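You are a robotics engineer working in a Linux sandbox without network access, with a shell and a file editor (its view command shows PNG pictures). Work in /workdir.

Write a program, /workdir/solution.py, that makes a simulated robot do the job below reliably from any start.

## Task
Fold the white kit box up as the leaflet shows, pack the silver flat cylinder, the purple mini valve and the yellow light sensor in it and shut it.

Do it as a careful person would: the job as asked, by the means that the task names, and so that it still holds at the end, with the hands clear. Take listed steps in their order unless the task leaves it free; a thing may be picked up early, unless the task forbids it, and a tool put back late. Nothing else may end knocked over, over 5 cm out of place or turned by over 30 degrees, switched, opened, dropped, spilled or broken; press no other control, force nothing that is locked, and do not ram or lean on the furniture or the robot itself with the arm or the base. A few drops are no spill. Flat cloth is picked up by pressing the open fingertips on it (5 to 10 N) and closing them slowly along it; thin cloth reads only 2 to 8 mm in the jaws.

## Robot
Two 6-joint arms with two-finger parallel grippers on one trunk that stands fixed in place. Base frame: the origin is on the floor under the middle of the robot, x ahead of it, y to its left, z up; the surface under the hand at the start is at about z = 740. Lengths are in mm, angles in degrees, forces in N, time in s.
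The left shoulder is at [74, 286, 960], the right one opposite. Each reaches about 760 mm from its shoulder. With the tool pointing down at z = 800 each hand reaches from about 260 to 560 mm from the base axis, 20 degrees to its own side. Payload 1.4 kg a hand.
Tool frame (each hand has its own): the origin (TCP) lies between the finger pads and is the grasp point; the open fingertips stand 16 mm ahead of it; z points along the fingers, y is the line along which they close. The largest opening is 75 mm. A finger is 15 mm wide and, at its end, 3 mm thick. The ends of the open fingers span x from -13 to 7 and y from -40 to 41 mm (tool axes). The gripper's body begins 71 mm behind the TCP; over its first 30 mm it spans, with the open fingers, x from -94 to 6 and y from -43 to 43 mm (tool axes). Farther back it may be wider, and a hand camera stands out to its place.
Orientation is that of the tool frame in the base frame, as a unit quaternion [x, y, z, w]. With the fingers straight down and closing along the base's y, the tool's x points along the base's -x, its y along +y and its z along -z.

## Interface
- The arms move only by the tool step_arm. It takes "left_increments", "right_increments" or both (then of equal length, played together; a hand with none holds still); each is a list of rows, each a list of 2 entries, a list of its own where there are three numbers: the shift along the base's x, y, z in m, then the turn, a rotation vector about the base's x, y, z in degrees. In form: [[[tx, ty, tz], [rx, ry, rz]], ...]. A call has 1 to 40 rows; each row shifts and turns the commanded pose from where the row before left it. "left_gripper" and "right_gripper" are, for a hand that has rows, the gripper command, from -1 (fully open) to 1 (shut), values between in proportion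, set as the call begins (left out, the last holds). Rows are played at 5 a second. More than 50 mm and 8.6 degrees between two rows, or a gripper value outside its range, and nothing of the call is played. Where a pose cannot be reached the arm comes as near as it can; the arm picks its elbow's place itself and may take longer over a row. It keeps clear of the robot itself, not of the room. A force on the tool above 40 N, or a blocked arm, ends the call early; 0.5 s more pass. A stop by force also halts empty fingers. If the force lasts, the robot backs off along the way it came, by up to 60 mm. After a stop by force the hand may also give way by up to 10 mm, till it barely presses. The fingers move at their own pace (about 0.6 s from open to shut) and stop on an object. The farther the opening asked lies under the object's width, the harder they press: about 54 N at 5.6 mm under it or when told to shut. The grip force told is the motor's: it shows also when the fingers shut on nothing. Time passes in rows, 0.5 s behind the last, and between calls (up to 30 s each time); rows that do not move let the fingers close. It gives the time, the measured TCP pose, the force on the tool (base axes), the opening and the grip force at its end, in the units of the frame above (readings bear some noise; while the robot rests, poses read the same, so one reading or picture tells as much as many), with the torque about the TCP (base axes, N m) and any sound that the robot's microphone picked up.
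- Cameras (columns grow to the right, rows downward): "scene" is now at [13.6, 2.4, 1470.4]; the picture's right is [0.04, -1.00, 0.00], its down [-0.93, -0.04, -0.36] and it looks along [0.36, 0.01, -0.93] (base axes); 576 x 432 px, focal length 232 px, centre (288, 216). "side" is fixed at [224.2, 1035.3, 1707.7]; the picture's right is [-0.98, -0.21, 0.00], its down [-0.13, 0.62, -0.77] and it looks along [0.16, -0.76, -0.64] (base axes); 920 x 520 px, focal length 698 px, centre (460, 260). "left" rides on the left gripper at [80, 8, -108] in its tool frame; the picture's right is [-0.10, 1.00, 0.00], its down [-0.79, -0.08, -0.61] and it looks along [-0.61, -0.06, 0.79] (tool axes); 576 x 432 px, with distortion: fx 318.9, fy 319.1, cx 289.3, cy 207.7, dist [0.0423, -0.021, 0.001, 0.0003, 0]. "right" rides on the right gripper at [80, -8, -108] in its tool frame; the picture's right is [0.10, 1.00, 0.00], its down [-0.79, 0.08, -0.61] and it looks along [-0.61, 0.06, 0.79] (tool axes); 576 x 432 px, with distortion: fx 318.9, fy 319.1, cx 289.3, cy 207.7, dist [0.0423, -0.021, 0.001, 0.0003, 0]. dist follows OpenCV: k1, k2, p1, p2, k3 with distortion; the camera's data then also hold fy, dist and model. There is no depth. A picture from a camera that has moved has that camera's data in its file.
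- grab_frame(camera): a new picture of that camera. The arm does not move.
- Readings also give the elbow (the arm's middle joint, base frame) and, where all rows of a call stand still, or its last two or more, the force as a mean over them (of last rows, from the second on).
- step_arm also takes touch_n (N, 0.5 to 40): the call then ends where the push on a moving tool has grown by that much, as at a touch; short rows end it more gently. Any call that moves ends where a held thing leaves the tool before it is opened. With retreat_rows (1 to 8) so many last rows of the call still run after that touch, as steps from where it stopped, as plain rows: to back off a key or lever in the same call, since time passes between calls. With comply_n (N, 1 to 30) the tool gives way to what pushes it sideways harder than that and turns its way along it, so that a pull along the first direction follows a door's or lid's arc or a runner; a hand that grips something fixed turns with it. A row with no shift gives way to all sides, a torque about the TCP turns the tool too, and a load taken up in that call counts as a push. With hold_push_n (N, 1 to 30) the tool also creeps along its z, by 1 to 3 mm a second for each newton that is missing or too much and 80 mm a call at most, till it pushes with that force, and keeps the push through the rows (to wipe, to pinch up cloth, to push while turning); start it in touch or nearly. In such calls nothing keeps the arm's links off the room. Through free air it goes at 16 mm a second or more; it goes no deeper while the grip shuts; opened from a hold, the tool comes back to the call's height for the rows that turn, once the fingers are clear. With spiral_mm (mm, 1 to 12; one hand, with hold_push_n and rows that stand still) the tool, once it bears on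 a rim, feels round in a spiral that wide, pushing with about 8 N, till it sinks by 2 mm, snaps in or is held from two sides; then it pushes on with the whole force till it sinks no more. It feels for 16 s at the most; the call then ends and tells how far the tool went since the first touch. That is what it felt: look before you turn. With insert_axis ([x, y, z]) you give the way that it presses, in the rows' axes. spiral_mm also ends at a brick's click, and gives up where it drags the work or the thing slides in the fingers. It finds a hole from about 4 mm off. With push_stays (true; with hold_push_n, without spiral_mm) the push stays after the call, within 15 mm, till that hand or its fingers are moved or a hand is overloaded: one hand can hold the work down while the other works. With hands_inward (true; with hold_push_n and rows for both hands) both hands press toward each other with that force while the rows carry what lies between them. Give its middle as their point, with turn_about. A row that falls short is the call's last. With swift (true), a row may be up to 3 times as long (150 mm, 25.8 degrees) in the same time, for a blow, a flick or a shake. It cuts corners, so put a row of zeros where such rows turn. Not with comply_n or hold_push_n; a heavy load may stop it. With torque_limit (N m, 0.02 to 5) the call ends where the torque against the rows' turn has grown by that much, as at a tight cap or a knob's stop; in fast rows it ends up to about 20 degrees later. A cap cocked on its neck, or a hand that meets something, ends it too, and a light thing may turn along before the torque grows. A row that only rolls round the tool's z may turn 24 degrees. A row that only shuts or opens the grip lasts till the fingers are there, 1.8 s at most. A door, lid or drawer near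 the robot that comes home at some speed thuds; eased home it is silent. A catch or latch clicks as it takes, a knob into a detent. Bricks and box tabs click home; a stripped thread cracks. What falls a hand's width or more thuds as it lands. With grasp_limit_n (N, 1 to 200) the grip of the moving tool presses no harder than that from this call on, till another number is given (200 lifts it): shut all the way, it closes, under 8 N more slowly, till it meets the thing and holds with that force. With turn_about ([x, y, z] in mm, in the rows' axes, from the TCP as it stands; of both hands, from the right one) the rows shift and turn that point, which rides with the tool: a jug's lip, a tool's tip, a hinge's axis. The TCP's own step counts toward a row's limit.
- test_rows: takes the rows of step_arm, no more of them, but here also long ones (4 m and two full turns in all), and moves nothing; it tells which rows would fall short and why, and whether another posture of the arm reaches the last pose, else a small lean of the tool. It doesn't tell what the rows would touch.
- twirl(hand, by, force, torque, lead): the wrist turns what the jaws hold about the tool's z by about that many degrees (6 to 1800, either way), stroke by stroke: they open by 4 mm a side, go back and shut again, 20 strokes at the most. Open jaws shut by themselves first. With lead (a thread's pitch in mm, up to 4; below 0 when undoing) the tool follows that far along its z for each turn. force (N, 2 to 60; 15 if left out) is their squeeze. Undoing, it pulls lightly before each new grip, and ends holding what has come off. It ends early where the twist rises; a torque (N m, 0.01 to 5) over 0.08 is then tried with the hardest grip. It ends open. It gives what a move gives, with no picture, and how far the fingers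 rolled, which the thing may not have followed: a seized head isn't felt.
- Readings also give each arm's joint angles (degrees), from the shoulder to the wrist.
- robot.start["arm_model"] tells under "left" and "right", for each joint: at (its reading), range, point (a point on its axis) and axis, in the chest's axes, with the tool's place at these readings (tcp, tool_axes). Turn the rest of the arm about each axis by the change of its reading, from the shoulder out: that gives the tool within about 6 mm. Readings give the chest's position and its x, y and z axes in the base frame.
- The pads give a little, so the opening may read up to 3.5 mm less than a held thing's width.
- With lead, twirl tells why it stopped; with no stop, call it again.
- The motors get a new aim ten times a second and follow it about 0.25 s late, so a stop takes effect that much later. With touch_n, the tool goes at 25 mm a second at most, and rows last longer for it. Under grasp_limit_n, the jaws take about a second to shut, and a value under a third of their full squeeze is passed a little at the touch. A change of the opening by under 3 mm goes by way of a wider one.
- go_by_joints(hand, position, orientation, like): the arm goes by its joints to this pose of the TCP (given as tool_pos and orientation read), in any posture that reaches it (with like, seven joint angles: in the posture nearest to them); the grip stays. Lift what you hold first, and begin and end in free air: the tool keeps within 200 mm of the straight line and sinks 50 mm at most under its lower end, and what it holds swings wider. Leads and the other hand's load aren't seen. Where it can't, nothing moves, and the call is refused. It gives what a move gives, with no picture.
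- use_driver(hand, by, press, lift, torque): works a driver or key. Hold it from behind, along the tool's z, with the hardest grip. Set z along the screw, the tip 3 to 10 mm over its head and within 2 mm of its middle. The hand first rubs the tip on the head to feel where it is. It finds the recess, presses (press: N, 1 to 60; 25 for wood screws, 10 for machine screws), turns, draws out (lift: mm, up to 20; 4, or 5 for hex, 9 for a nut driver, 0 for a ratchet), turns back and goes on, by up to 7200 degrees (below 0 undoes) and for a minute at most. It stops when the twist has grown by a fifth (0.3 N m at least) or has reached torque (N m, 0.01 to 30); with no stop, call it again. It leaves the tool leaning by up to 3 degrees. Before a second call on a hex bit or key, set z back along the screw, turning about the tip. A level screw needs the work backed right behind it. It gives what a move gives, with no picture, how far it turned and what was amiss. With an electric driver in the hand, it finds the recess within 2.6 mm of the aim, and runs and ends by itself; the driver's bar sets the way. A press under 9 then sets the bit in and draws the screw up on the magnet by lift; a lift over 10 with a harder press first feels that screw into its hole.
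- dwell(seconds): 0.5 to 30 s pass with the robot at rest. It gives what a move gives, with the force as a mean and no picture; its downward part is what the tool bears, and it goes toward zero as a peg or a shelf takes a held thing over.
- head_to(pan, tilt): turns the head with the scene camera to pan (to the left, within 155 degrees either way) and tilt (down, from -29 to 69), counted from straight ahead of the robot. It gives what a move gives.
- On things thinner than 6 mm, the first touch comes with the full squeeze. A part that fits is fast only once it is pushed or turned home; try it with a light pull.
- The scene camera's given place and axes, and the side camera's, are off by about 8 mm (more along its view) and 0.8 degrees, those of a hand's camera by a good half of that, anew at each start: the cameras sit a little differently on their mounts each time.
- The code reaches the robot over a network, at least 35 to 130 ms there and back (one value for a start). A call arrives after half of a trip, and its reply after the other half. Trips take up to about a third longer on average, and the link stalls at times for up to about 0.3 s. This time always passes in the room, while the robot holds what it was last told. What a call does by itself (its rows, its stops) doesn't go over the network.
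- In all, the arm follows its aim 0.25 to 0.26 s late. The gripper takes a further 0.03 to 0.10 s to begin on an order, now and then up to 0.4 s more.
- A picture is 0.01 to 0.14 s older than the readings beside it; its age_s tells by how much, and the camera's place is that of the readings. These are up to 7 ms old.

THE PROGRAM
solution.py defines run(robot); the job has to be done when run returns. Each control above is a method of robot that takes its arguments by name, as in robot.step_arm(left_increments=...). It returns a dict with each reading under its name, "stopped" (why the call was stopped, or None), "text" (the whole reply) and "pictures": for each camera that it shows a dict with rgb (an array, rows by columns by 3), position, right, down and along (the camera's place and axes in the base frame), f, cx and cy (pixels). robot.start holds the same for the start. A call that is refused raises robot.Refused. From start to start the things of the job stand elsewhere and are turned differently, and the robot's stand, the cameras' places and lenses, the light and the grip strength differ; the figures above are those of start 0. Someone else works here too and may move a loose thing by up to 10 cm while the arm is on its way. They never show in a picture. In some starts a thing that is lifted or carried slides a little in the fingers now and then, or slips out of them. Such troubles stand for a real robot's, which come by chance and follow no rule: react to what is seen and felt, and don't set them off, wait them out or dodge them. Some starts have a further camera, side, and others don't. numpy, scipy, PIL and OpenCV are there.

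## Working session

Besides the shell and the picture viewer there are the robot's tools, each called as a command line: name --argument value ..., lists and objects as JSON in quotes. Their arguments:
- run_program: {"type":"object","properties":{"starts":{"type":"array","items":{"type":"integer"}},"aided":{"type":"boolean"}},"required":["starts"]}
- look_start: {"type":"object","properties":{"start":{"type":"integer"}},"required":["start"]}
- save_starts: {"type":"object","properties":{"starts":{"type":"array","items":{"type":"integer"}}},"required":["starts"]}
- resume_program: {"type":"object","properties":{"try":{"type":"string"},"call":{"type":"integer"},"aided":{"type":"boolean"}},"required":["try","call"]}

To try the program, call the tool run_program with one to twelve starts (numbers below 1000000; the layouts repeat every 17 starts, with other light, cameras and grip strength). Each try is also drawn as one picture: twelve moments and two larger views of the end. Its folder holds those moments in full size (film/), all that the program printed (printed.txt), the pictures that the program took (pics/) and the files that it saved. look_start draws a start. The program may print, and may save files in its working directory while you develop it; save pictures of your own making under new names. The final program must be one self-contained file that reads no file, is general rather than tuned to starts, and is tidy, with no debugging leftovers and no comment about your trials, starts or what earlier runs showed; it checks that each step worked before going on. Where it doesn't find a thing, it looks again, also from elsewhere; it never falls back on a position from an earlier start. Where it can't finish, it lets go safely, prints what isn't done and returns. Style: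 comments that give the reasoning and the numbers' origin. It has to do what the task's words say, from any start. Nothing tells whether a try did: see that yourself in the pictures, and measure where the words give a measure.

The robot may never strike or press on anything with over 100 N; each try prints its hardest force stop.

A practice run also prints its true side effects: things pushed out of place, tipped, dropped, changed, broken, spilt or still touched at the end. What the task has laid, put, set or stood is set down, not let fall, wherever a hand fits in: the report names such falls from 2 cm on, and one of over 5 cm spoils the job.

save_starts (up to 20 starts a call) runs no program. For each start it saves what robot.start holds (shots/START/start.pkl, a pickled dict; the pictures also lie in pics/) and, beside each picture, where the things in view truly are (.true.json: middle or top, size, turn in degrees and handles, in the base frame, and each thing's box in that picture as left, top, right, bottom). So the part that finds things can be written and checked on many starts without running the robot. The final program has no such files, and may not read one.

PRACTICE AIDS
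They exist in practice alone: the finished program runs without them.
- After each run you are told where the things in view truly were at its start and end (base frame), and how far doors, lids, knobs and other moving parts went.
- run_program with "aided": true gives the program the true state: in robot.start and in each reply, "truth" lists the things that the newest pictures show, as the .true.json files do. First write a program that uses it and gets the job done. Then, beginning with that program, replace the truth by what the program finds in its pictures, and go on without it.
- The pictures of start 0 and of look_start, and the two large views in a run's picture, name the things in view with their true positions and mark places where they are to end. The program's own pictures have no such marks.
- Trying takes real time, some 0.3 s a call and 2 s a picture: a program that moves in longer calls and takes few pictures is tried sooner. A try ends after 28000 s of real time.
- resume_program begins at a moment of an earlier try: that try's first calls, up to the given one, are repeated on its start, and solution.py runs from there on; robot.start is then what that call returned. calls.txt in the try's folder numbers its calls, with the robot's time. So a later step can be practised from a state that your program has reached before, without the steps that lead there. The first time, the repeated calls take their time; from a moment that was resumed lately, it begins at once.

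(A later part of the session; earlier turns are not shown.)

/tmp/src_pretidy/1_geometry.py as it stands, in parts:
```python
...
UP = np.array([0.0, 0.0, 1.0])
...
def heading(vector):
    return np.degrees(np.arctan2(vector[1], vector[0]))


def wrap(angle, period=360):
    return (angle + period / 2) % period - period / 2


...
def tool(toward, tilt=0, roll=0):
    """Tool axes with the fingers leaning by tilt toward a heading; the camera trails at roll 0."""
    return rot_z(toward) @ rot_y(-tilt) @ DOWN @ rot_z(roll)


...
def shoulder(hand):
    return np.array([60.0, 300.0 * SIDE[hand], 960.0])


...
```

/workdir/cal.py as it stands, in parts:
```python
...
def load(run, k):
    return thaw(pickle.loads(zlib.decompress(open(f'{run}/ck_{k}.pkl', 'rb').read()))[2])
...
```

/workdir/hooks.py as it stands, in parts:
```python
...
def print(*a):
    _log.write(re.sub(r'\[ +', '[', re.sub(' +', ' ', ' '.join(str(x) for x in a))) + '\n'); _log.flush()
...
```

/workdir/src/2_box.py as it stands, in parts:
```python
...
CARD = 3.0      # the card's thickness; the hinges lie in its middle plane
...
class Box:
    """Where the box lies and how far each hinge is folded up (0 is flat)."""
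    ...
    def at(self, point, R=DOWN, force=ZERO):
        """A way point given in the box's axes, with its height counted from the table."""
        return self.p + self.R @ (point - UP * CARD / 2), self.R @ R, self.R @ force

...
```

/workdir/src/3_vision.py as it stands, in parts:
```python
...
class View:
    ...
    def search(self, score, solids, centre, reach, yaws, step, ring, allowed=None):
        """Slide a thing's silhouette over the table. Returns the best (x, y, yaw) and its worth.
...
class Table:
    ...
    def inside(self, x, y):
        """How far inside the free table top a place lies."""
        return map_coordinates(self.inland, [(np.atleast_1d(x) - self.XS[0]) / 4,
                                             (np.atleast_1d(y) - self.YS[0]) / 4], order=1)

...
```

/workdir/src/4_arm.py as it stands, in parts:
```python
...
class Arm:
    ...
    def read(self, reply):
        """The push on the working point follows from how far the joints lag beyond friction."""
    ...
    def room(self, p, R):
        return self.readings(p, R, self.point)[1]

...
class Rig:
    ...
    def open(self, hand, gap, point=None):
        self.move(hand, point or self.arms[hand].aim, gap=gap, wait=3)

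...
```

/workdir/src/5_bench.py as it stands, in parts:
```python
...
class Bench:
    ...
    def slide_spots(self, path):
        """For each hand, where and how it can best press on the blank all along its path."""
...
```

View /workdir/v/a.png

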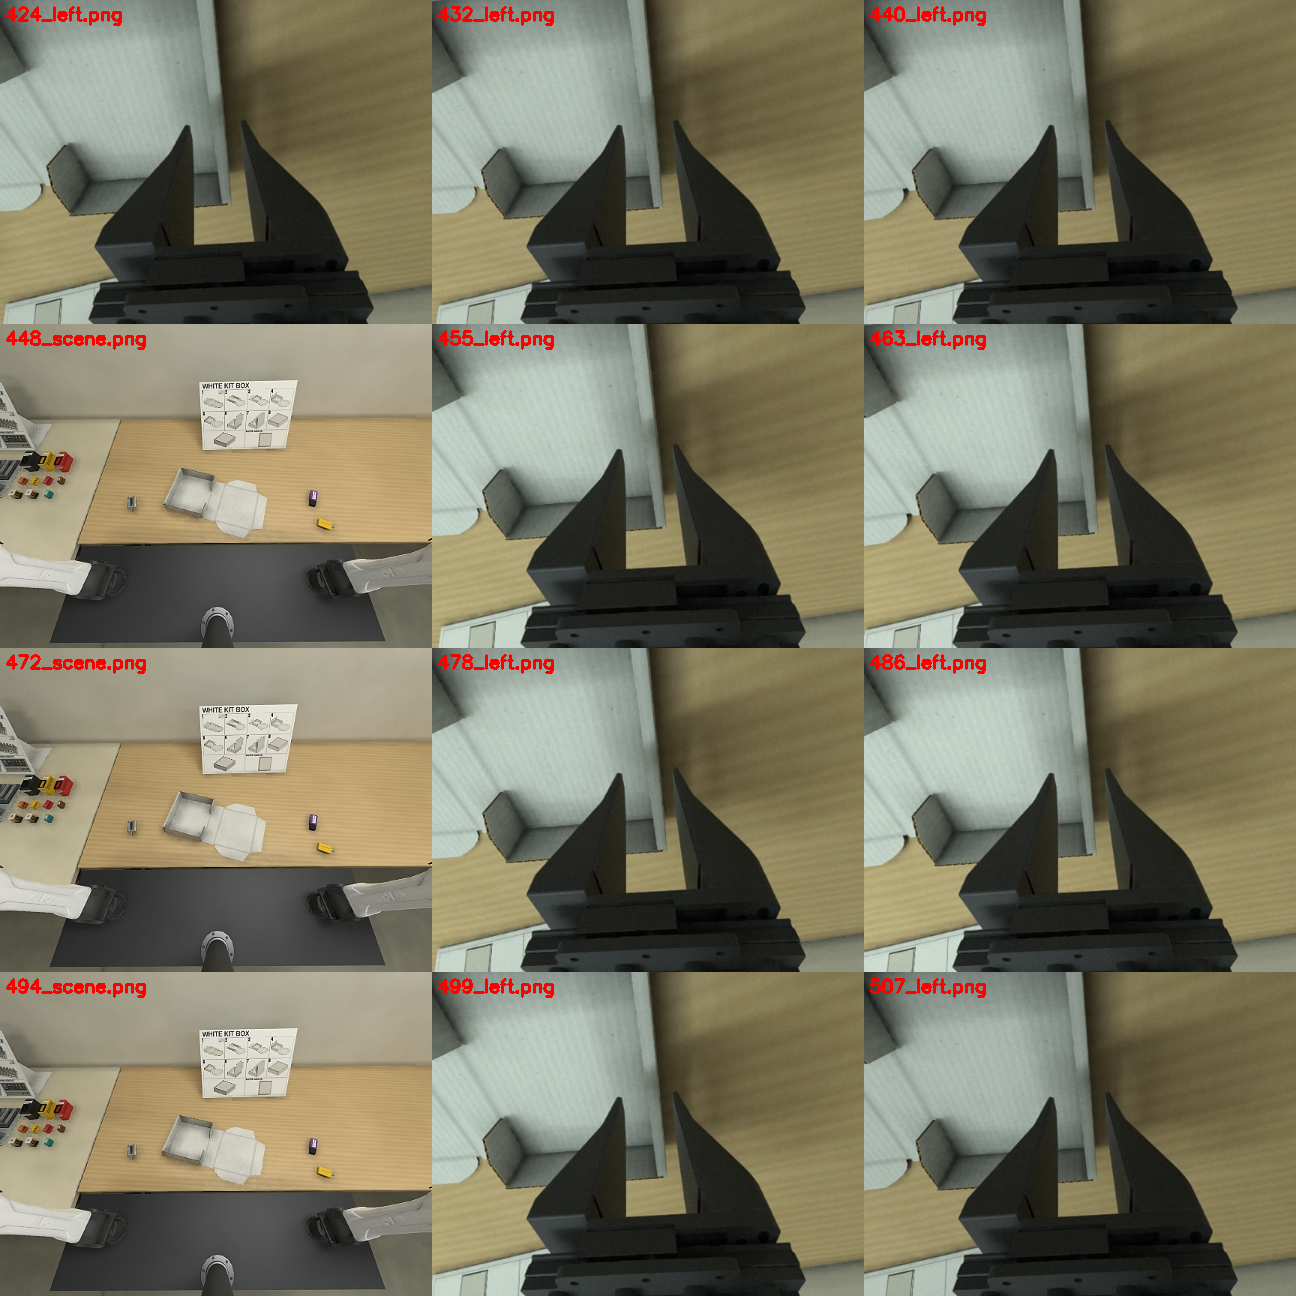

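```bash
cd /workdir && cat > lookstat.py <<'EOF'
import glob,re,sys,collections
S=collections.defaultdict(list)
for f in sorted(sum([glob.glob(f'runs/{r}*/log.txt') for r in sys.argv[1:]],[])):
    step=None;k=0
    for l in open(f):
        if l.startswith('STEP'): step=' '.join(l.split()[1:3]); k=0
        m=re.search(r'LOOK (\w+).* (\d+)/(\d+)',l)
        if m: S[(int(step.split()[0]),step.split()[1][:16],k,m[1])].append((int(m[2]),int(m[3]),f[9:16])); k+=1
for key in sorted(S):
    v=S[key]; sh=sorted(a/max(b,1) for a,b,_ in v); h=sorted(a for a,b,_ in v)
    print(key,len(v),'hits',h[:3],h[len(h)//2],'share',[round(x,2) for x in sh[:3]],round(sh[len(sh)//2],2))
EOF
python3 lookstat.py 066 067; ./build dev
```

```text
(6, 'loosen_overhang', 0, 'right') 8 hits [154, 162, 169] 184 share [0.94, 0.95, 0.95] 0.96
(6, 'loosen_overhang', 1, 'right') 8 hits [159, 160, 171] 181 share [0.99, 0.99, 0.99] 1.0
(6, 'loosen_side[-1]', 0, 'right') 21 hits [214, 219, 221] 236 share [0.91, 0.92, 0.94] 1.0
(6, 'loosen_side[-1]', 1, 'right') 21 hits [212, 216, 221] 228 share [0.97, 0.99, 0.99] 1.0
(7, 'loosen_side[1]', 0, 'right') 24 hits [206, 210, 210] 222 share [0.98, 0.98, 0.98] 1.0
(7, 'loosen_side[1]', 1, 'right') 24 hits [225, 236, 237] 247 share [0.89, 0.9, 0.9] 0.92
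(8, 'fold_side[1]', 0, 'right') 24 hits [215, 220, 220] 228 share [0.88, 0.89, 0.89] 0.92
(8, 'fold_side[1]', 1, 'right') 24 hits [168, 170, 177] 199 share [0.62, 0.71, 0.72] 0.78
(9, 'fold_side[-1]', 0, 'right') 25 hits [125, 149, 151] 166 share [0.79, 0.86, 0.86] 0.91
(9, 'fold_side[-1]', 1, 'right') 25 hits [136, 145, 147] 176 share [0.73, 0.73, 0.74] 0.87
(10, "fold_ear['right'", 0, 'right') 24 hits [79, 103, 106] 118 share [0.63, 0.69, 0.69] 0.78
(10, "fold_ear['right'", 1, 'right') 24 hits [203, 205, 209] 250 share [0.62, 0.67, 0.68] 0.73
(11, "fold_ear['right'", 0, 'right') 24 hits [201, 206, 208] 220 share [0.82, 0.82, 0.82] 0.86
(11, "fold_ear['right'", 1, 'right') 24 hits [113, 117, 118] 127 share [0.64, 0.65, 0.67] 0.72
(12, "fold_ear['left',", 0, 'left') 24 hits [188, 189, 190] 207 share [0.85, 0.86, 0.86] 0.9
(12, "fold_ear['left',", 1, 'left') 24 hits [140, 142, 143] 157 share [0.87, 0.87, 0.88] 0.93
(13, "fold_ear['left',", 0, 'left') 24 hits [148, 149, 153] 180 share [0.86, 0.89, 0.9] 0.94
(13, "fold_ear['left',", 1, 'left') 24 hits [239, 243, 261] 285 share [0.75, 0.75, 0.77] 0.85
(14, 'loosen_front', 0, 'right') 28 hits [190, 195, 199] 228 share [0.79, 0.79, 0.79] 0.91
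(14, 'loosen_front', 1, 'right') 27 hits [163, 170, 176] 199 share [0.78, 0.78, 0.8] 0.89
(15, 'raise_front', 0, 'right') 24 hits [151, 153, 157] 176 share [0.75, 0.75, 0.77] 0.83
(16, 'roll_front', 0, 'right') 32 hits [94, 94, 104] 171 share [0.6, 0.68, 0.68] 0.82
(17, 'shift_tray', 0, 'right') 22 hits [46, 53, 54] 68 share [0.51, 0.59, 0.59] 0.7
(17, 'shift_tray', 1, 'right') 22 hits [54, 55, 60] 74 share [0.59, 0.6, 0.67] 0.78
(18, 'raise_lid', 0, 'right') 22 hits [52, 57, 59] 88 share [0.58, 0.62, 0.63] 0.75
(18, 'raise_lid', 1, 'right') 22 hits [40, 42, 44] 53 share [0.46, 0.46, 0.49] 0.57
(18, 'raise_lid', 2, 'scene') 22 hits [285, 289, 291] 306 share [0.63, 0.64, 0.65] 0.68
(19, 'fold_wing[1]', 0, 'scene') 22 hits [268, 275, 284] 313 share [0.62, 0.62, 0.63] 0.69
(20, 'fold_wing[-1]', 0, 'scene') 22 hits [273, 292, 294] 308 share [0.6, 0.62, 0.62] 0.65
(21, 'fold_flap', 0, 'scene') 22 hits [322, 325, 348] 388 share [0.62, 0.62, 0.62] 0.7
(25, 'shut', 0, 'scene') 28 hits [101, 156, 231] 384 share [0.35, 0.45, 0.48] 0.64
(25, 'shut', 1, 'scene') 27 hits [117, 147, 161] 209 share [0.36, 0.43, 0.48] 0.55
(25, 'shut', 2, 'right') 9 hits [82, 93, 100] 103 share [0.45, 0.53, 0.55] 0.59
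(25, 'shut', 2, 'scene') 12 hits [165, 167, 170] 203 share [0.38, 0.46, 0.46] 0.52
(25, 'shut', 3, 'right') 9 hits [44, 53, 58] 66 share [0.33, 0.38, 0.4] 0.46
```

run_program --starts '[79,83,77]' --aided true

```text
start 79: the program ran to its end; ended at 1360 s after 566 calls; force stops 0; side effects: none; picture: runs/069_start79/film.png
truly, at the start (base frame, mm): white kit box middle [479.0, -99.0, 741.0], turned -136.0 degrees; silver flat cylinder middle [380.0, 427.0, 749.0], turned -16.0 degrees; white kit box inside top [480.0, -100.0, 743.0], turned -136.0 degrees; purple mini valve middle [409.0, -312.0, 749.0], turned -151.0 degrees; yellow light sensor middle [374.0, -413.0, 749.0], turned 142.0 degrees; white kit box right side middle [396.0, -180.0, 741.0], turned to 0.0 degrees (shut 90.0, open 0.0); white kit box right front ear middle [321.0, -103.0, 741.0], turned to -0.0 degrees (shut 90.0, open 0.0); white kit box right back ear middle [470.0, -255.0, 741.0], turned to 0.0 degrees (shut 90.0, open 0.0); white kit box front wall middle [405.0, -23.0, 741.0], turned to -0.0 degrees (shut 90.0, open 0.0); white kit box wall top middle [386.0, -4.0, 741.0], turned to -0.0 degrees (shut 90.0, open 0.0); white kit box inner wall middle [367.0, 16.0, 741.0], turned to 0.0 degrees (shut 90.0, open 0.0); white kit box back wall middle [553.0, -174.0, 741.0], turned to -0.0 degrees (shut 90.0, open 0.0); white kit box right lid wing middle [550.0, -322.0, 741.0], turned to 0.0 degrees (shut 90.0, open 0.0); white kit box lid middle [623.0, -246.0, 741.0], turned to 0.0 degrees (shut 90.0, open 0.0); white kit box left front ear middle [486.0, 59.0, 741.0], turned to -0.0 degrees (shut 90.0, open 0.0); white kit box left side middle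 [561.0, -18.0, 741.0], turned to 0.0 degrees (shut 90.0, open 0.0)
truly, at the end (base frame, mm): white kit box middle [411.0, 105.0, 741.0], turned 163.0 degrees; silver flat cylinder middle [363.0, 110.0, 752.0], turned -107.0 degrees; white kit box inside top [411.0, 103.0, 743.0], turned 163.0 degrees; purple mini valve middle [404.0, 90.0, 752.0], turned -107.0 degrees; yellow light sensor middle [450.0, 91.0, 752.0], turned -107.0 degrees
truly, parts that move: white kit box right side turns from 90 (shut) to 0 (open) degrees: 0 at the start, -0.2 to 146.7 on the way, 89.7 at the end; white kit box right front ear turns from 90 (shut) to 0 (open) degrees: -0 at the start, -27.9 to 155.4 on the way, 89.6 at the end; white kit box right back ear turns from 90 (shut) to 0 (open) degrees: 0 at the start, -27.9 to 155.2 on the way, 89.7 at the end; white kit box front wall turns from 90 (shut) to 0 (open) degrees: -0 at the start, -0.1 to 90.7 on the way, 89.5 at the end; white kit box wall top turns from 90 (shut) to 0 (open) degrees: -0 at the start, -0.1 to 98.5 on the way, 81.5 at the end; white kit box inner wall turns from 90 (shut) to 0 (open) degrees: 0 at the start, 0 to 110 on the way, 97.6 at the end; white kit box back wall turns from 90 (shut) to 0 (open) degrees: -0 at the start, -0.3 to 90.6 on the way, 87.6 at the end; white kit box right lid wing turns from 90 (shut) to 0 (open) degrees: 0 at the start, 0 to 150.8 on the way, 89.1 at the end

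start 83: the program ran to its end; ended at 1479 s after 612 calls; force stops 1, the hardest at 40 N; side effects: none; picture: runs/069_start83/film.png
truly, at the start (base frame, mm): white kit box middle [437.0, -46.0, 741.0], turned -165.0 degrees; silver flat cylinder middle [268.0, 185.0, 749.0], turned 145.0 degrees; white kit box inside top [437.0, -48.0, 743.0], turned -165.0 degrees; purple mini valve middle [398.0, -374.0, 749.0], turned 160.0 degrees; yellow light sensor middle [263.0, -436.0, 749.0], turned -113.0 degrees; white kit box right front ear middle [298.0, 29.0, 741.0], turned to -0.0 degrees (shut 90.0, open 0.0); white kit box right side middle [325.0, -75.0, 741.0], turned to 0.0 degrees (shut 90.0, open 0.0); white kit box front wall middle [410.0, 57.0, 741.0], turned to -0.0 degrees (shut 90.0, open 0.0); white kit box wall top middle [403.0, 83.0, 741.0], turned to -0.0 degrees (shut 90.0, open 0.0); white kit box inner wall middle [396.0, 109.0, 741.0], turned to 0.0 degrees (shut 90.0, open 0.0); white kit box right lid wing middle [387.0, -275.0, 741.0], turned to 0.0 degrees (shut 90.0, open 0.0); white kit box right back ear middle [351.0, -177.0, 741.0], turned to 0.0 degrees (shut 90.0, open 0.0); white kit box lid middle [488.0, -246.0, 741.0], turned to 0.0 degrees (shut 90.0, open 0.0); white kit box back wall middle [463.0, -148.0, 741.0], turned to -0.0 degrees (shut 90.0, open 0.0); white kit box left front ear middle [521.0, 87.0, 741.0], turned to -0.0 degrees (shut 90.0, open 0.0); white kit box lid flap middle [512.0, -339.0, 741.0], turned to 0.0 degrees (shut 90.0, open 0.0)
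truly, at the end (base frame, mm): white kit box middle [414.0, 110.0, 741.0], turned 163.0 degrees; silver flat cylinder middle [458.0, 116.0, 752.0], turned 73.0 degrees; white kit box inside top [413.0, 108.0, 743.0], turned 163.0 degrees; purple mini valve middle [370.0, 121.0, 752.0], turned -107.0 degrees; yellow light sensor middle [404.0, 102.0, 752.0], turned -103.0 degrees
truly, parts that move: white kit box right front ear turns from 90 (shut) to 0 (open) degrees: -0 at the start, -27.9 to 155.2 on the way, 89.6 at the end; white kit box right side turns from 90 (shut) to 0 (open) degrees: 0 at the start, 0 to 146.2 on the way, 89.7 at the end; white kit box front wall turns from 90 (shut) to 0 (open) degrees: -0 at the start, -0.1 to 90.5 on the way, 89.4 at the end; white kit box wall top turns from 90 (shut) to 0 (open) degrees: -0 at the start, -1.2 to 97.8 on the way, 83.5 at the end; white kit box inner wall turns from 90 (shut) to 0 (open) degrees: 0 at the start, -0.8 to 109.1 on the way, 95.7 at the end; white kit box right lid wing turns from 90 (shut) to 0 (open) degrees: 0 at the start, 0 to 151.5 on the way, 90 at the end; white kit box right back ear turns from 90 (shut) to 0 (open) degrees: 0 at the start, -27.9 to 155.2 on the way, 89.6 at the end; white kit box lid turns from 90 (shut) to 0 (open) degrees: 0 at the start, -1.8 to 95 on the way, 94.9 at the end

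start 77: the program ran to its end; ended at 1348 s after 542 calls; force stops 0; side effects: none; picture: runs/069_start77/film.png
truly, at the start (base frame, mm): white kit box middle [349.0, -75.0, 741.0], turned 2.0 degrees; silver flat cylinder middle [301.0, 320.0, 749.0], turned -109.0 degrees; white kit box inside top [349.0, -74.0, 743.0], turned 2.0 degrees; purple mini valve middle [376.0, -560.0, 749.0], turned -61.0 degrees; yellow light sensor middle [538.0, -286.0, 749.0], turned 55.0 degrees; white kit box left back ear middle [230.0, 26.0, 741.0], turned to 0.0 degrees (shut 90.0, open 0.0); white kit box inner wall middle [354.0, -235.0, 741.0], turned to 0.0 degrees (shut 90.0, open 0.0); white kit box back wall middle [346.0, 30.0, 741.0], turned to -0.0 degrees (shut 90.0, open 0.0); white kit box left side middle [233.0, -79.0, 741.0], turned to 0.0 degrees (shut 90.0, open 0.0); white kit box wall top middle [353.0, -209.0, 741.0], turned to -0.0 degrees (shut 90.0, open 0.0); white kit box front wall middle [352.0, -181.0, 741.0], turned to -0.0 degrees (shut 90.0, open 0.0); white kit box left lid wing middle [237.0, 131.0, 741.0], turned to 0.0 degrees (shut 90.0, open 0.0); white kit box left front ear middle [237.0, -186.0, 741.0], turned to -0.0 degrees (shut 90.0, open 0.0); white kit box lid middle [343.0, 131.0, 741.0], turned to 0.0 degrees (shut 90.0, open 0.0); white kit box right front ear middle [468.0, -179.0, 741.0], turned to -0.0 degrees (shut 90.0, open 0.0); white kit box right back ear middle [461.0, 33.0, 741.0], turned to 0.0 degrees (shut 90.0, open 0.0)
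truly, at the end (base frame, mm): white kit box middle [413.0, -97.0, 741.0], turned 16.0 degrees; silver flat cylinder middle [364.0, -86.0, 752.0], turned 106.0 degrees; white kit box inside top [412.0, -95.0, 743.0], turned 16.0 degrees; purple mini valve middle [453.0, -84.0, 752.0], turned 107.0 degrees; yellow light sensor middle [417.0, -106.0, 752.0], turned 99.0 degrees
truly, parts that move: white kit box left back ear turns from 90 (shut) to 0 (open) degrees: 0 at the start, -24.1 to 154.7 on the way, 89.6 at the end; white kit box inner wall turns from 90 (shut) to 0 (open) degrees: 0 at the start, -0.1 to 109.3 on the way, 98.5 at the end; white kit box back wall turns from 90 (shut) to 0 (open) degrees: -0 at the start, -0.7 to 90.5 on the way, 90.1 at the end; white kit box left side turns from 90 (shut) to 0 (open) degrees: 0 at the start, 0 to 144.8 on the way, 89.5 at the end; white kit box wall top turns from 90 (shut) to 0 (open) degrees: -0 at the start, -0.1 to 97.8 on the way, 80.5 at the end; white kit box front wall turns from 90 (shut) to 0 (open) degrees: -0 at the start, -0.1 to 90.5 on the way, 89.5 at the end; white kit box left lid wing turns from 90 (shut) to 0 (open) degrees: 0 at the start, 0 to 151.8 on the way, 89.7 at the end; white kit box left front ear turns from 90 (shut) to 0 (open) degrees: -0 at the start, -24.1 to 155.2 on the way, 89.6 at the end
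```

```bash
cd /workdir; ./ends 069; awk -v a=1 -v b=3 '/^STEP/{on=($2>=a && $2<=b)} on' runs/069_start79/log.txt | cut -c1-200 | head -90; cat runs/068_start79/calls.txt | awk '{printf "%s:%s ", $1,$4}'; grep -B10 -A4 "passed its" runs/069_start83/log.txt | cut -c1-220
```

```text
069_start77: 2 2  | back  back=90   lid=92   flap=88 
069_start79: 2 3 9  | back  back=88   lid=95  flap=85  
    22 pack['purple a finger has landed on the purple mini valve.
069_start83: 2 2 3 14  | back  back=88   lid=94  flap=85  
    14 loosen_front stopped in row 4 (left hand): the force on the tool passed its limit at 40 N (the readings
    23 pack['yellow a pose is beyond the reach of the left arm.
STEP 1 calibrate call 8
 9 calibrate/travel:1176 r[-8 -71 123] e[-4 -3 -2] F[0 0 0] g75 box=(479,99,-44,1) cylinder=(380,-427,-164,9) valve=(409,312,-29,9) sensor=(374,413,38,9) back_ear-=0
 10 SIGHT 284/284 chi 6 40 [477. 104.1 -44.2] 
 11 calibrate/travel:1176 r[-46 -44 126] e[0 1 1] F[0 1 -1] g75 
 12 SIGHT 336/340 chi 19 46 [479.9 107.3 -43.4] 
 13 calibrate/travel:1176 r[54 -59 106] e[-1 -5 -19] F[0 1 0] g75 
 14 SIGHT 338/344 chi 99 52 [488.6 106.3 -40.6] 
 15 calibrate/travel:1176 r[-30 -58 125] e[2 -2 -6] F[0 0 1] g75 
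 16 SIGHT 322/328 chi 179 58 [488.6 107.9 -43.1] 
 17 calibrate/park:1187 r[190 -757 230] e[-1 2 0] F[0 0 1] g75 
 18 calibrate/travel:1176 l[-39 94 144] e[4 0 -1] F[-1 0 1] g75 wing-=0 flap=0
 19 SIGHT 187/189 chi 194 68 [484.6 106.3 -43.1] 
 20 calibrate/travel:1176 l[-70 127 131] e[-2 -1 -5] F[0 0 1] g75 
 21 SIGHT 220/226 chi 217 74 [484.5 108. -43.2] 
 22 calibrate/travel:1176 l[-27 58 130] e[-2 0 -6] F[-1 0 5] g75 
 23 SIGHT 239/240 chi 220 80 [484.6 107.7 -43.2] 
 24 calibrate/travel:1176 l[-41 126 146] e[1 0 -1] F[0 0 0] g75 
 25 SIGHT 228/232 chi 226 86 [484.3 107.4 -43.1] 
 26 calibrate/park:1187 l[-596 85 230] e[-2 -1 0] F[0 0 0] g75 
DONE 1 calibrate
STEP 2 clear_the_way call 27
 28 PART purple mini valve [411. 319. 156.] (409, 312, -29, 9)
 28 PART yellow light sensor [377. 424. 42.] (374, 413, 38, 9)
 28 PART silver flat cylinder [389. -421. 15.] (380, -427, -164, 9)
 29 clear_the_way/set_aside:1489 l[-198 104 53] e[0 -1 -2] F[0 0 1] g75 
 30 PART purple mini valve [410. 318. 150.] (409, 312, -29, 9)
 31 clear_the_way/set_aside:1489 l[-198 101 30] e[0 -2 -2] F[0 0 0] g49 
 32 clear_the_way/set_aside:1489 l[-199 103 31] e[-1 0 -1] F[0 0 0] g49 
 33 clear_the_way/set_aside:1489 l[-201 101 -1] e[-3 -2 -1] F[0 0 -2] g49 
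 34 clear_the_way/set_aside:1489 l[-201 102 1] e[-3 -2 -3] F[0 0 3] g49 
 35 clear_the_way/set_aside:1489 l[-202 101 2] e[-4 -2 -2] F[1 0 5] g28 valve=(408,310,-31,9)
 36 clear_the_way/set_aside:1489 l[-200 103 20] e[-2 0 -3] F[0 0 3] g28 valve=(411,310,-31,28)
 37 clear_the_way/set_aside:1489 l[-199 104 46] e[-1 1 -4] F[0 0 3] g28 valve=(413,310,-31,54,'tilt',1)
 38 clear_the_way/set_aside:1489 l[-346 243 51] e[-3 0 -3] F[0 0 1] g28 valve=(406,515,31,58,'tilt',1)
 39 clear_the_way/set_aside:1489 l[-346 243 29] e[-2 -1 -4] F[0 0 1] g28 valve=(405,514,32,36,'tilt',1)
 40 clear_the_way/set_aside:1489 l[-343 242 30] e[1 -2 -2] F[0 0 6] g28 valve=(406,513,32,36)
 41 clear_the_way/set_aside:1489 l[-344 243 31] e[0 -1 -2] F[0 0 7] g28 valve=(406,513,32,37)
 42 clear_the_way/set_aside:1489 l[-344 243 31] e[-1 -1 -2] F[0 0 7] g28 
 43 clear_the_way/set_aside:1489 l[-345 244 2] e[-1 0 -3] F[0 0 -2] g28 valve=(406,513,32,9)
 44 clear_the_way/set_aside:1489 l[-343 243 2] e[0 -1 -2] F[0 0 -2] g37 
 45 clear_the_way/set_aside:1489 l[-343 241 55] e[0 -2 -5] F[0 0 3] g37 
FAILED 2 clear_the_way
STEP 2 clear_the_way call 45
 46 clear_the_way/park:1484 l[-342 242 126] e[1 -2 -4] F[0 0 3] g37 
 47 clear_the_way/park:1484 l[-593 87 230] e[1 1 0] F[0 0 0] g75 
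 48 PART purple mini valve [403. 523. 36.] (406, 513, 32, 9)
 48 PART yellow light sensor [377. 425. 42.] (374, 413, 38, 9)
 48 PART silver flat cylinder [390. -421. 18.] (380, -427, -164, 9)
DONE 2 clear_the_way
STEP 3 slide call 48
 49 slide/pin:1261 l[-8 294 64] e[-8 -9 -26] F[-1 -1 -1] g0 
 50 slide/pin:1261 l[-1 302 6] e[-1 -1 -8] F[3 2 -5] g0 box=(484,100,-45,2)
 51 slide/pin:1261 l[0 301 7] e[0 -2 -7] F[1 1 -2] g0 
 52 slide/pin:1261 l[0 306 17] e[0 3 3] F[0 0 1] g0 
 53 slide/pin:1261 l[-7 302 5] e[-7 -1 -9] F[0 0 0] g0 
 54 slide/pin:1261 l[0 304 3] e[0 1 0] F[-1 0 -10] g0 box=(485,100,-45,2)
 55 slide/pin:1261 r[0 -164 87] e[0 -4 -3] F[0 0 -1] g0 
 56 slide/pin:1261 r[1 -161 13] e[1 -1 -1] F[-1 0 -1] g0 
 57 slide/pin:1261 r[0 -162 11] e[0 -2 -3] F[0 0 0] g0 
 58 slide/pin:1261 r[-1 -160 13] e[-1 0 -1] F[0 0 0] g0 
 59 slide/pin:1261 r[0 -162 2] e[0 -2 -1] F[0 0 -8] g0 
 60 slide:1266 l[-173 22 3] e[-4 0 0] F[1 -4 -12] g0 r[151 -320 -1] e[1 -2 -2] F[3 -3 -6] g0 box=(388,-48,-12,2)
 61 slide:1268 l[-174 23 3] e[-2 1 0] F[-1 -1 -5] g0 r[151 -321 -1] e[0 -1 0] F[0 0 -9] g0 
 62 slide/rise:1272 l[-4 307 89] e[-1 1 -1] F[-2 1 4] g0 box=(388,-48,-12,1)
 63 slide/rise:1272 r[0 -164 91] e[-1 0 1] F[0 -1 2] g0 
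 64 slide/find_box:1273 l[-1 309 132] e[1 1 2] F[-2 0 3] g0 
 65 slide/find_box:1273 l[-266 640 225] e[1 -1 -5] F[0 0 4] g75 
 66 slide/find_box:1273 r[1 -167 134] e[0 -1 4] F[0 0 0] g0 
 67 slide/find_box:1273 r[-267 -511 229] e[0 0 -1] F[0 0 0] g75 
FAILED 3 slide
STEP 3 slide call 68
 69 slide/pin:1261 l[-2 303 87] e[-2 0 -3] F[0 0 1] g0 
 70 slide/pin:1261 l[-3 302 12] e[-3 -1 -2] F[0 0 1] g0 
 71 slide/pin:1261 l[2 304 14] e[2 1 0] F[-1 -1 6] g0 
 72 slide/pin:1261 l[0 303 14] e[0 0 0] F[-1 0 3] g0 
 73 slide/pin:1261 l[-3 303 2] e[-3 0 -1] F[-1 0 -5] g0 
 74 slide/pin:1261 r[-5 -163 81] e[-5 -3 -9] F[0 0 1] g0 box=(388,-48,-12,2)
 75 slide/pin:1261 r[-3 -163 12] e[-3 -3 -2] F[0 1 -1] g0 
 76 slide/pin:1261 r[3 -159 15] e[3 1 1] F[0 1 0] g0 box=(388,-48,-12,1)
 77 slide/pin:1261 r[-1 -160 14] e[-1 0 0] F[0 0 2] g0 
 78 slide/pin:1261 r[-6 -162 1] e[-6 -2 -2] F[0 0 -7] g0 box=(388,-48,-12,2)
 79 slide/pin:1261 r[-6 -162 2] e[-6 -2 2] F[1 2 -16] g0 
 80 slide:1266 l[-74 273 2] e[2 2 1] F[-5 -3 -5] g0 r[15 -195 1] e[7 -7 1] F[1 -2 -8] g0 box=(371,-64,-3,2)
 81 slide:1267 l[-75 272 2] e[1 2 1] F[-5 -3 -2] g0 r[15 -195 1] e[7 -8 1] F[1 -1 -8] g0 
 82 slide:1267 l[-76 273 2] e[1 2 1] F[-6 -4 -2] g0 r[16 -196 2] e[8 -8 1] F[-1 0 -8] g0 
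 83 slide:1268 l[-75 275 3] e[1 3 1] F[0 -1 -7] g0 r[16 -196 2] e[0 -1 0] F[0 0 -8] g0 box=(370,-64,-3,2)
 84 slide/rise:1272 l[-2 309 89] e[0 4 -1] F[-1 -1 2] g0 
 85 slide/rise:1272 r[-1 -172 90] e[-1 0 0] F[0 -1 2] g0 
 86 slide/find_box:1273 l[-1 306 131] e[1 3 1] F[-1 0 1] g0 
 87 slide/find_box:1273 l[-266 640 226] e[1 -1 -4] F[0 0 3] g75 
1:step_arm 2:step_arm 3:head_to 4:dwell 5:grab_frame 6:head_to 7:dwell 8:grab_frame 9:step_arm 10:grab_frame 11:step_arm 12:grab_frame 13:step_arm 14:grab_frame 15:step_arm 16:grab_frame 17:step_arm 18:step_arm 19:grab_frame 20:step_arm 21:grab_frame 22:step_arm 23:grab_frame 24:step_arm 25:grab_frame 26:step_arm 27:grab_frame 28:grab_frame 29:step_arm 30:grab_frame 31:step_arm 32:step_arm 33:step_arm 34:step_arm 35:step_arm 36:step_arm 37:step_arm 38:step_arm 39:step_arm 40:step_arm 41:step_arm 42:step_arm 43:step_arm 44:step_arm 45:step_arm 46:grab_frame 47:grab_frame 48:grab_frame 49:grab_frame 50:grab_frame 51:grab_frame 52:grab_frame  321 loosen_front:1774 r[-14 -168 43] e[-1 6 3] F[0 -1 0] g20 
 322 loosen_front:1775 r[-9 -195 94] e[1 0 4] F[0 2 -2] g20 
 323 LOOK right d [0.8 0.6 0.1] err [-1.1 2. 0.6] front=3(4) 185/232 
FAILED 14 loosen_front
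STEP 14 loosen_front call 323
 324 loosen_front/travel:1764 r[-10 -195 94] e[0 0 4] F[-1 1 -2] g20 
 325 LOOK right d [-0.3 -0.1 0. ] err [-1.4 1.9 0.6] front=3(4) 187/228 
 326 loosen_front:1767 r[-15 -193 24] e[-5 2 2] F[0 0 -1] g20 
 327 loosen_front:1768 r[-10 -195 22] e[0 0 0] F[0 1 -2] g20 
 328 loosen_front:1769 r[-5 -199 1] e[5 -5 -1] F[0 1 -4] g20 
 329 loosen_front:1770 r[-9 -191 1] e[1 -7 -1] F[-1 11 -3] g20 NOTE ['stopped in row 4 (left hand): the force on the tool passed its limit at 40 N (the readings are from after the stop); the commanded pose is now the mea
Beginning the step anew: stopped in row 4 (left hand): the force on the tool passed its limit at 40 N (the readings are from after the stop); the commanded pose is now the measured one.
 330 let_go:2225 r[-10 -184 8] e[0 5 6] F[0 1 -4] g36 box=(369,-66,-1,1)
 331 let_go:2227 r[-8 -228 41] e[4 -1 1] F[0 0 0] g36 
 332 let_go/park:2228 l[-6 66 119] e[-7 6 -11] F[0 1 5] g0 
 334 let_go/park:2228 l[-263 636 229] e[0 -1 -1] F[0 0 3] g75 
```

```bash
cd /workdir && export OMP_NUM_THREADS=1 && head -30 cal.py; cat > t_slide.py <<'EOF'
exec(open('cal.py').read().split("if __name__")[0])
job=load('runs/069_start79',3)
print(job.box.place,job.work_place,[a.errors.round(1) for a in job.rig.arms.values()])
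start=job.box.place; goal=job.work_place
way=np.r_[goal[:2]-start[:2],wrap(goal[2]-start[2])]
path=[Box(*(start+t*way)) for t in np.linspace(0,1,15)]
print(job.slide_spots(path))
hand='left'
for option in product((0,-55,55),(303,250,200,160),(12,24,36),(80,-80,0)):
    u,v,tilt,roll=option
    spots=[b.at([u,v,CARD])[0] for b in (path[0],path[7],path[-1])]
    W=[(p,tool(heading(p-shoulder(hand)),tilt,roll)) for p in spots]
    r=[min(f(p,R) for p,R in W) for f in (lambda p,R:job.room(hand,p+8*UP,R,0),lambda p,R:job.rig.arms[hand].room(p+60*UP,R),lambda p,R:job.rig.arms[hand].room(p+87*UP,R),lambda p,R:job.table.inside(*p[:2])[0]/2)]
    if min(r[0],r[1],r[3])>0 and roll==80: print(option,np.round(r))
EOF
python3 t_slide.py
```

```text
import os; os.environ['OMP_NUM_THREADS']='1'
import sys, glob, time, re
src = ''.join(open(f).read() for f in sorted(glob.glob('src/[1-9]*.py'))).replace('def run(robot):', 'def _run(robot):')
exec(src)
h = open('hooks.py').read()
import pickle, zlib
class D: spy = None
exec(h[h.index('CLASSES ='):h.index('import zlib')].replace('if isinstance(x, Spy): return', 'if 0: return'))
np.set_printoptions(precision=1, suppress=True, linewidth=200)
def load(run, k):
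    return thaw(pickle.loads(zlib.decompress(open(f'{run}/ck_{k}.pkl', 'rb').read()))[2])
def truth(run, k):
    t = None
    for l in open(run + '/log.txt'):
        if l.startswith(f'STEP {k} '): break
        m = re.findall(r'box=\(([-\d,]+)', l)
        if m: t = np.array([float(x) for x in m[-1].split(',')[:3]])
    return t
if __name__ == '__main__':
  for run in sorted(glob.glob('runs/063_start*')):
    for k in (2, 5):
        j = load(run, k); t = truth(run, k); arms = list(j.rig.arms.values()); n = len(ERROR_SIZES)
        def misfit(z):
            lies = z[2 * n:].reshape(-1, 3)
            return np.hstack([arm.misfit(errors, lies) for arm, errors in zip(arms, (z[:n], z[n:2 * n]))] + [((lies - j.rough_lies) / [12, 12, 1.5]).ravel()])
        z0 = np.hstack([a.errors for a in arms] + j.lies)
        t0 = time.time()
        r = least_squares(misfit, z0, x_scale=np.r_[ERROR_SIZES, ERROR_SIZES, [12, 12, 1.5] * len(j.lies)], method='lm')
        r2 = least_squares(misfit, r.x, x_scale=np.r_[ERROR_SIZES, ERROR_SIZES, [12, 12, 1.5] * len(j.lies)], loss='soft_l1', f_scale=2, max_nfev=10)
        print(run[-2:], k, 'rough', j.rough_lies[-1] - t, 'was', z0[-3:] - t, round((misfit(z0)**2).sum()), 'lm', r.x[-3:] - t, round(2 * r.cost), r.nfev, 'soft', r2.x[-3:] - t, f'{time.time() - t0:.1f}s')
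[484.3 107.4 -43.1] [376 -65   0] [array([-1. , -0.2,  0.1,  2.5, -0.1,  0.3, 12.9,  1.4, -3.9, -9.6, -0.3, 15. , -0.1,  0.1,  0.3]), array([ -0.1,   1.1,  -3.3,  -3.3,  -2.5,  -1.2, -15.7,  -2. ,  -5. ,  -5.1,  -1.1,   4.2,  -0. ,   0.3,  -0.7])]
{'left': (0, 303, 24, -80), 'right': (0, -160, 12, 80)}
(0, 303, 24, 80) [17. 11. -1. 36.]
(0, 303, 36, 80) [14. 18. 21. 36.]
(0, 250, 24, 80) [17. 34. 37. 36.]
(0, 250, 36, 80) [14. 21. 24. 36.]
(0, 200, 12, 80) [19. 26. 20. 36.]
(0, 200, 24, 80) [17. 39. 41. 36.]
(0, 200, 36, 80) [14. 26. 28. 36.]
(0, 160, 12, 80) [19. 38. 33. 36.]
(0, 160, 24, 80) [17. 43. 43. 36.]
(0, 160, 36, 80) [14. 31. 33. 36.]
(-55, 303, 24, 80) [15. 19. 23.  8.]
(-55, 303, 36, 80) [ 4.  7. 11.  8.]
(-55, 250, 12, 80) [19. 31. 27.  8.]
(-55, 250, 24, 80) [17. 23. 26.  8.]
(-55, 250, 36, 80) [ 6. 11. 14.  8.]
(-55, 200, 12, 80) [19. 41. 38.  8.]
(-55, 200, 24, 80) [14. 28. 31.  8.]
(-55, 200, 36, 80) [ 6. 16. 19.  8.]
(-55, 160, 12, 80) [19. 43. 42.  8.]
(-55, 160, 24, 80) [12. 34. 36.  8.]
(-55, 160, 36, 80) [ 4. 21. 24.  8.]
(55, 303, 36, 80) [14. 23. 19. 46.]
(55, 250, 36, 80) [14. 33. 35. 50.]
(55, 200, 24, 80) [17. 33. 29. 63.]
(55, 200, 36, 80) [14. 37. 39. 63.]
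(55, 160, 24, 80) [17. 43. 42. 64.]
(55, 160, 36, 80) [14. 42. 43. 64.]
```

```bash
cd /workdir && for r in runs/067_start6[3-9] runs/069*; do echo $r $(awk '/^STEP/{on=($2>=17 && $2<=18)} on && /LOOK/' $r/log.txt | sed -E 's/^ *[0-9]+ LOOK //; s/(back|box|flap|lid|[a-z_]+[-+]?)=[^ ]*//g' | tr '\n' '|' ); done | cut -c1-300; awk '/^STEP/{on=($2>=17 && $2<=18)} on' runs/069_start83/log.txt | cut -c1-170
```

```text
runs/067_start63 right d [-3.8 0.3 -0.1] err [-5.7 -1.5 -0.7] 58/89 |right d [2. 0.9 -0.2] err [-5. -3.1 -0.2] 63/91 |right d [0.7 -0.6 -0.1] err [-4.3 -3.7 -0.3] 61/90 |right d [0.3 -0.2 0.2] err [-5. -0.8 -0.1] 50/89 |scene d [2.7 -0.9 0.1] err [-2.3 -0.8 -0. ] 301/450 |
runs/067_start64 right d [-3.5 1.3 -0.1] err [-3.6 0.6 -0.6] 93/118 |right d [2.5 2.1 0.2] err [-2.5 0.1 -0.8] 90/115 |right d [-0.3 2.4 0.4] err [-2.8 2.5 -0.4] 90/117 |right d [-1.2 -2.7 -0.2] err [-4. -0.2 -0.6] 91/119 |scene d [3.3 0.2 0.2] err [-0.7 1. -0.4] 310/451 |
runs/067_start65 right d [-4.6 -2.5 -0.5] err [-5.5 0.4 -0.2] 58/95 |right d [1.7 0. -0.6] err [-4.3 -1. -0.6] 67/97 |right d [-2.1 -4.4 -0.1] err [-6.3 -5.4 -0.8] 59/95 |right d [1.8 -1.2 -0.1] err [-5.5 0.4 -0.9] 48/104 |scene d [5.5 -0.1 1.2] err [1. 1.2 0.3] 294/465 |
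runs/067_start66 right d [-3.4 -1. 0.1] err [-3.4 2.2 0.4] 79/94 |right d [2.1 -0.1 0.3] err [-2.9 0.9 0.3] 81/94 |right d [0.2 0.2 -0.1] err [-2.8 1.1 0.2] 80/95 |right d [0.4 -1.3 0.2] err [-2.4 1.8 -0.6] 61/93 |scene d [2.8 -0.2 0.6] err [0.4 2.6 0.1] 302/445 |
runs/067_start67 right d [-2.6 -1.2 0.1] err [-4.5 -0.3 0.2] 92/123 |right d [0.7 0.2 0.2] err [-3.3 -2.8 -0.8] 101/124 |right d [-0.2 0.4 0.1] err [-3.5 -2.4 -0.7] 104/124 |right d [-0.2 -1.2 0.3] err [-4.7 -0.6 -0.4] 85/124 |scene d [5.1 0.7 -0. ] err [-0.6 0.1 0.6] 350/464 |
runs/067_start68 right d [-3.6 -1. -0. ] err [-2.4 2.1 0.1] 100/129 |right d [1.6 -0.5 0. ] err [-1.4 1.5 0. ] 100/128 |right d [0.1 -0.6 -0.2] err [-1.3 1. -0.2] 95/128 |right d [3.2 -6.3 -0. ] err [-1.1 0.7 -0.2] 81/129 |scene d [4.4 1.8 0.4] err [2.2 3.5 0.2] 313/465 |
runs/067_start69 right d [-3.9 0.8 -0.5] err [-5.9 3.1 -0.2] 63/92 |right d [2.8 0.7 0. ] err [-5.2 -1.3 0. ] 108/137 |right d [0.2 0.6 -0. ] err [-5. -0.8 -0. ] 108/134 |right d [0.5 0.7 0.4] err [-3.6 3. -0.6] 50/88 |scene d [2.8 -1.7 0.3] err [-1.7 2.2 -0.3] 325/459 |
runs/069_start77 right d [-2.6 -0.1 -0.3] err [-3. -3. -0.7] 67/93 |right d [2.5 3. -0.3] err [-2.5 -2. -0.3] 73/96 |right d [-1. -1. -0.2] err [-3.6 -2.9 -0.5] 66/95 |right d [0.8 -2.3 -0.3] err [-4.7 -4.3 -0.8] 65/136 |scene d [5.3 1.2 0.8] err [-0.4 -3.1 0.1] 322/447 |
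runs/069_start79 right d [-6.8 -4.4 -0.3] err [-2.6 1.8 -0.5] 46/87 |right d [4.6 1.7 0.1] err [-0.4 2.7 0.1] 67/104 |right d [-0.1 -1.7 0.1] err [-0.5 1. 0.2] 50/87 |right d [1.4 -0. -0.1] err [-0.2 2.9 0.1] 56/103 |scene d [4. 0.7 0.4] err [3.9 4.7 0.5] 287/422 |
runs/069_start83 right d [-2.3 -0.9 0.2] err [-2.7 1.8 0.2] 53/84 |right d [1.2 -3.1 0.1] err [-3.8 -3.1 0.1] 54/83 |right d [-0.6 0.1 0.1] err [-4.5 -3. 0.2] 59/84 |right d [3.2 -0.1 -0.1] err [-4.3 0.8 0.1] 41/85 |scene d [4.2 0.6 0.5] err [-0.1 2.5 0.7] 312/458 |
STEP 17 shift_tray call 388
 389 shift_tray/travel:1917 l[-10 69 91] e[-9 7 -9] F[0 1 3] g0 
 391 shift_tray/travel:1917 l[-1 251 126] e[-1 1 -4] F[1 0 1] g0 
 393 shift_tray/take_front_wall:1918 r[-12 -79 82] e[-2 -1 -3] F[0 0 0] g30 
 394 LOOK right d [-2.3 -0.9 0.2] err [-2.7 1.8 0.2] 53/84 
 395 shift_tray/take_front_wall:1918 r[-12 -79 25] e[-2 -1 -1] F[0 0 -1] g30 
 396 shift_tray/take_front_wall:1918 r[-13 -79 23] e[-3 -1 -3] F[0 0 0] g9 box=(369,-68,-1,1)
 397 shift_tray:1920 r[-12 -78 25] e[-2 0 -1] F[0 0 1] g9 box=(408,-103,16,3,'tilt',1)
 398 shift_tray:1921 r[-10 -78 24] e[0 0 -2] F[0 0 0] g9 box=(409,-102,16,3)
 399 shift_tray/leave_front_wall:1922 r[-9 -78 24] e[1 0 -2] F[0 0 0] g30 box=(409,-103,16,1)
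 400 shift_tray/leave_front_wall:1922 r[-13 -78 82] e[-3 0 -3] F[1 0 3] g30 
 401 LOOK right d [1.2 -3.1 0.1] err [-3.8 -3.1 0.1] 54/83 
DONE 17 shift_tray
STEP 18 raise_lid call 401
 402 raise_lid/travel:1955 l[23 351 27] e[-2 1 -4] F[0 0 0] g75 
 403 raise_lid:1956 l[22 346 11] e[-3 3 -2] F[0 -2 -1] g75 
 404 raise_lid:1957 l[24 345 14] e[-1 2 1] F[0 -3 -2] g75 
 405 raise_lid:1957 l[26 345 12] e[1 2 -1] F[0 -2 -1] g75 
 406 raise_lid:1957 l[28 344 12] e[3 1 -1] F[0 -2 -1] g75 
 407 raise_lid/take_front_wall:1960 r[-13 -75 88] e[-3 0 -2] F[0 0 3] g30 
 408 raise_lid/take_front_wall:1960 r[-13 -76 82] e[-3 2 -3] F[0 0 1] g30 
 409 LOOK right d [-0.6 0.1 0.1] err [-4.5 -3. 0.2] 59/84 
 410 raise_lid/take_front_wall:1960 r[-12 -77 25] e[-2 1 -1] F[0 0 0] g30 
 411 raise_lid/take_front_wall:1960 r[-13 -76 22] e[-3 2 -4] F[0 0 0] g9 box=(409,-104,17,1) top=82
 412 raise_lid:1961 r[-13 -89 22] e[-3 -4 -5] F[1 0 1] g9 box=(413,-112,16,19,'tilt',12) lid=-2
 413 raise_lid:1962 l[24 307 13] e[-1 2 0] F[0 -1 -2] g75 
 414 raise_lid:1964 r[-12 -78 23] e[-2 0 -3] F[0 0 2] g9 box=(412,-107,16,2) lid=3
 415 raise_lid/leave_front_wall:1965 r[-12 -78 23] e[-2 0 -3] F[0 0 2] g30 
 416 raise_lid/leave_front_wall:1965 r[-11 -76 83] e[-1 2 -2] F[0 0 2] g30 
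 417 LOOK right d [3.2 -0.1 -0.1] err [-4.3 0.8 0.1] 41/85 
 418 raise_lid/pin_for_lid:1966 r[-14 -75 89] e[-1 2 -1] F[0 0 1] g30 box=(412,-107,17,2)
 419 raise_lid/pin_for_lid:1966 r[-2 -17 88] e[-2 0 -2] F[0 0 2] g0 box=(412,-108,17,2)
 420 raise_lid/pin_for_lid:1966 r[-2 -16 12] e[-2 1 -2] F[0 0 2] g0 
 421 raise_lid/pin_for_lid:1966 r[-1 -15 12] e[-1 2 -2] F[0 -1 3] g0 
 422 raise_lid/pin_for_lid:1966 r[-1 -16 13] e[-1 1 -1] F[0 -1 5] g0 
 423 raise_lid/pin_for_lid:1966 r[-1 -18 5] e[-1 -1 2] F[0 0 -21] g0 box=(412,-108,17,1)
 424 raise_lid:1968 l[28 259 130] e[3 3 -3] F[-1 -1 -1] g40 flap=2 lid=14
 425 raise_lid:1970 l[19 259 132] e[-6 3 -3] F[2 -3 -2] g2 lid=12
 426 raise_lid:1976 l[23 10 201] e[-2 1 0] F[0 -3 1] g2 box=(412,-108,16,1) flap=-50 lid=30 back=91
 428 raise_lid:1980 l[21 216 175] e[-4 1 -1] F[0 1 2] g2 flap=-16 lid=14
 429 raise_lid:1982 l[20 215 175] e[-5 1 -2] F[0 3 5] g30 flap=-20
 430 raise_lid:1983 l[24 259 216] e[-1 -2 1] F[-1 3 2] g30 back=43
 431 LOOK scene d [4.2 0.6 0.5] err [-0.1 2.5 0.7] back=43(43) flap=-20(-20) lid=14(None) 312/458 
DONE 18 raise_lid
```

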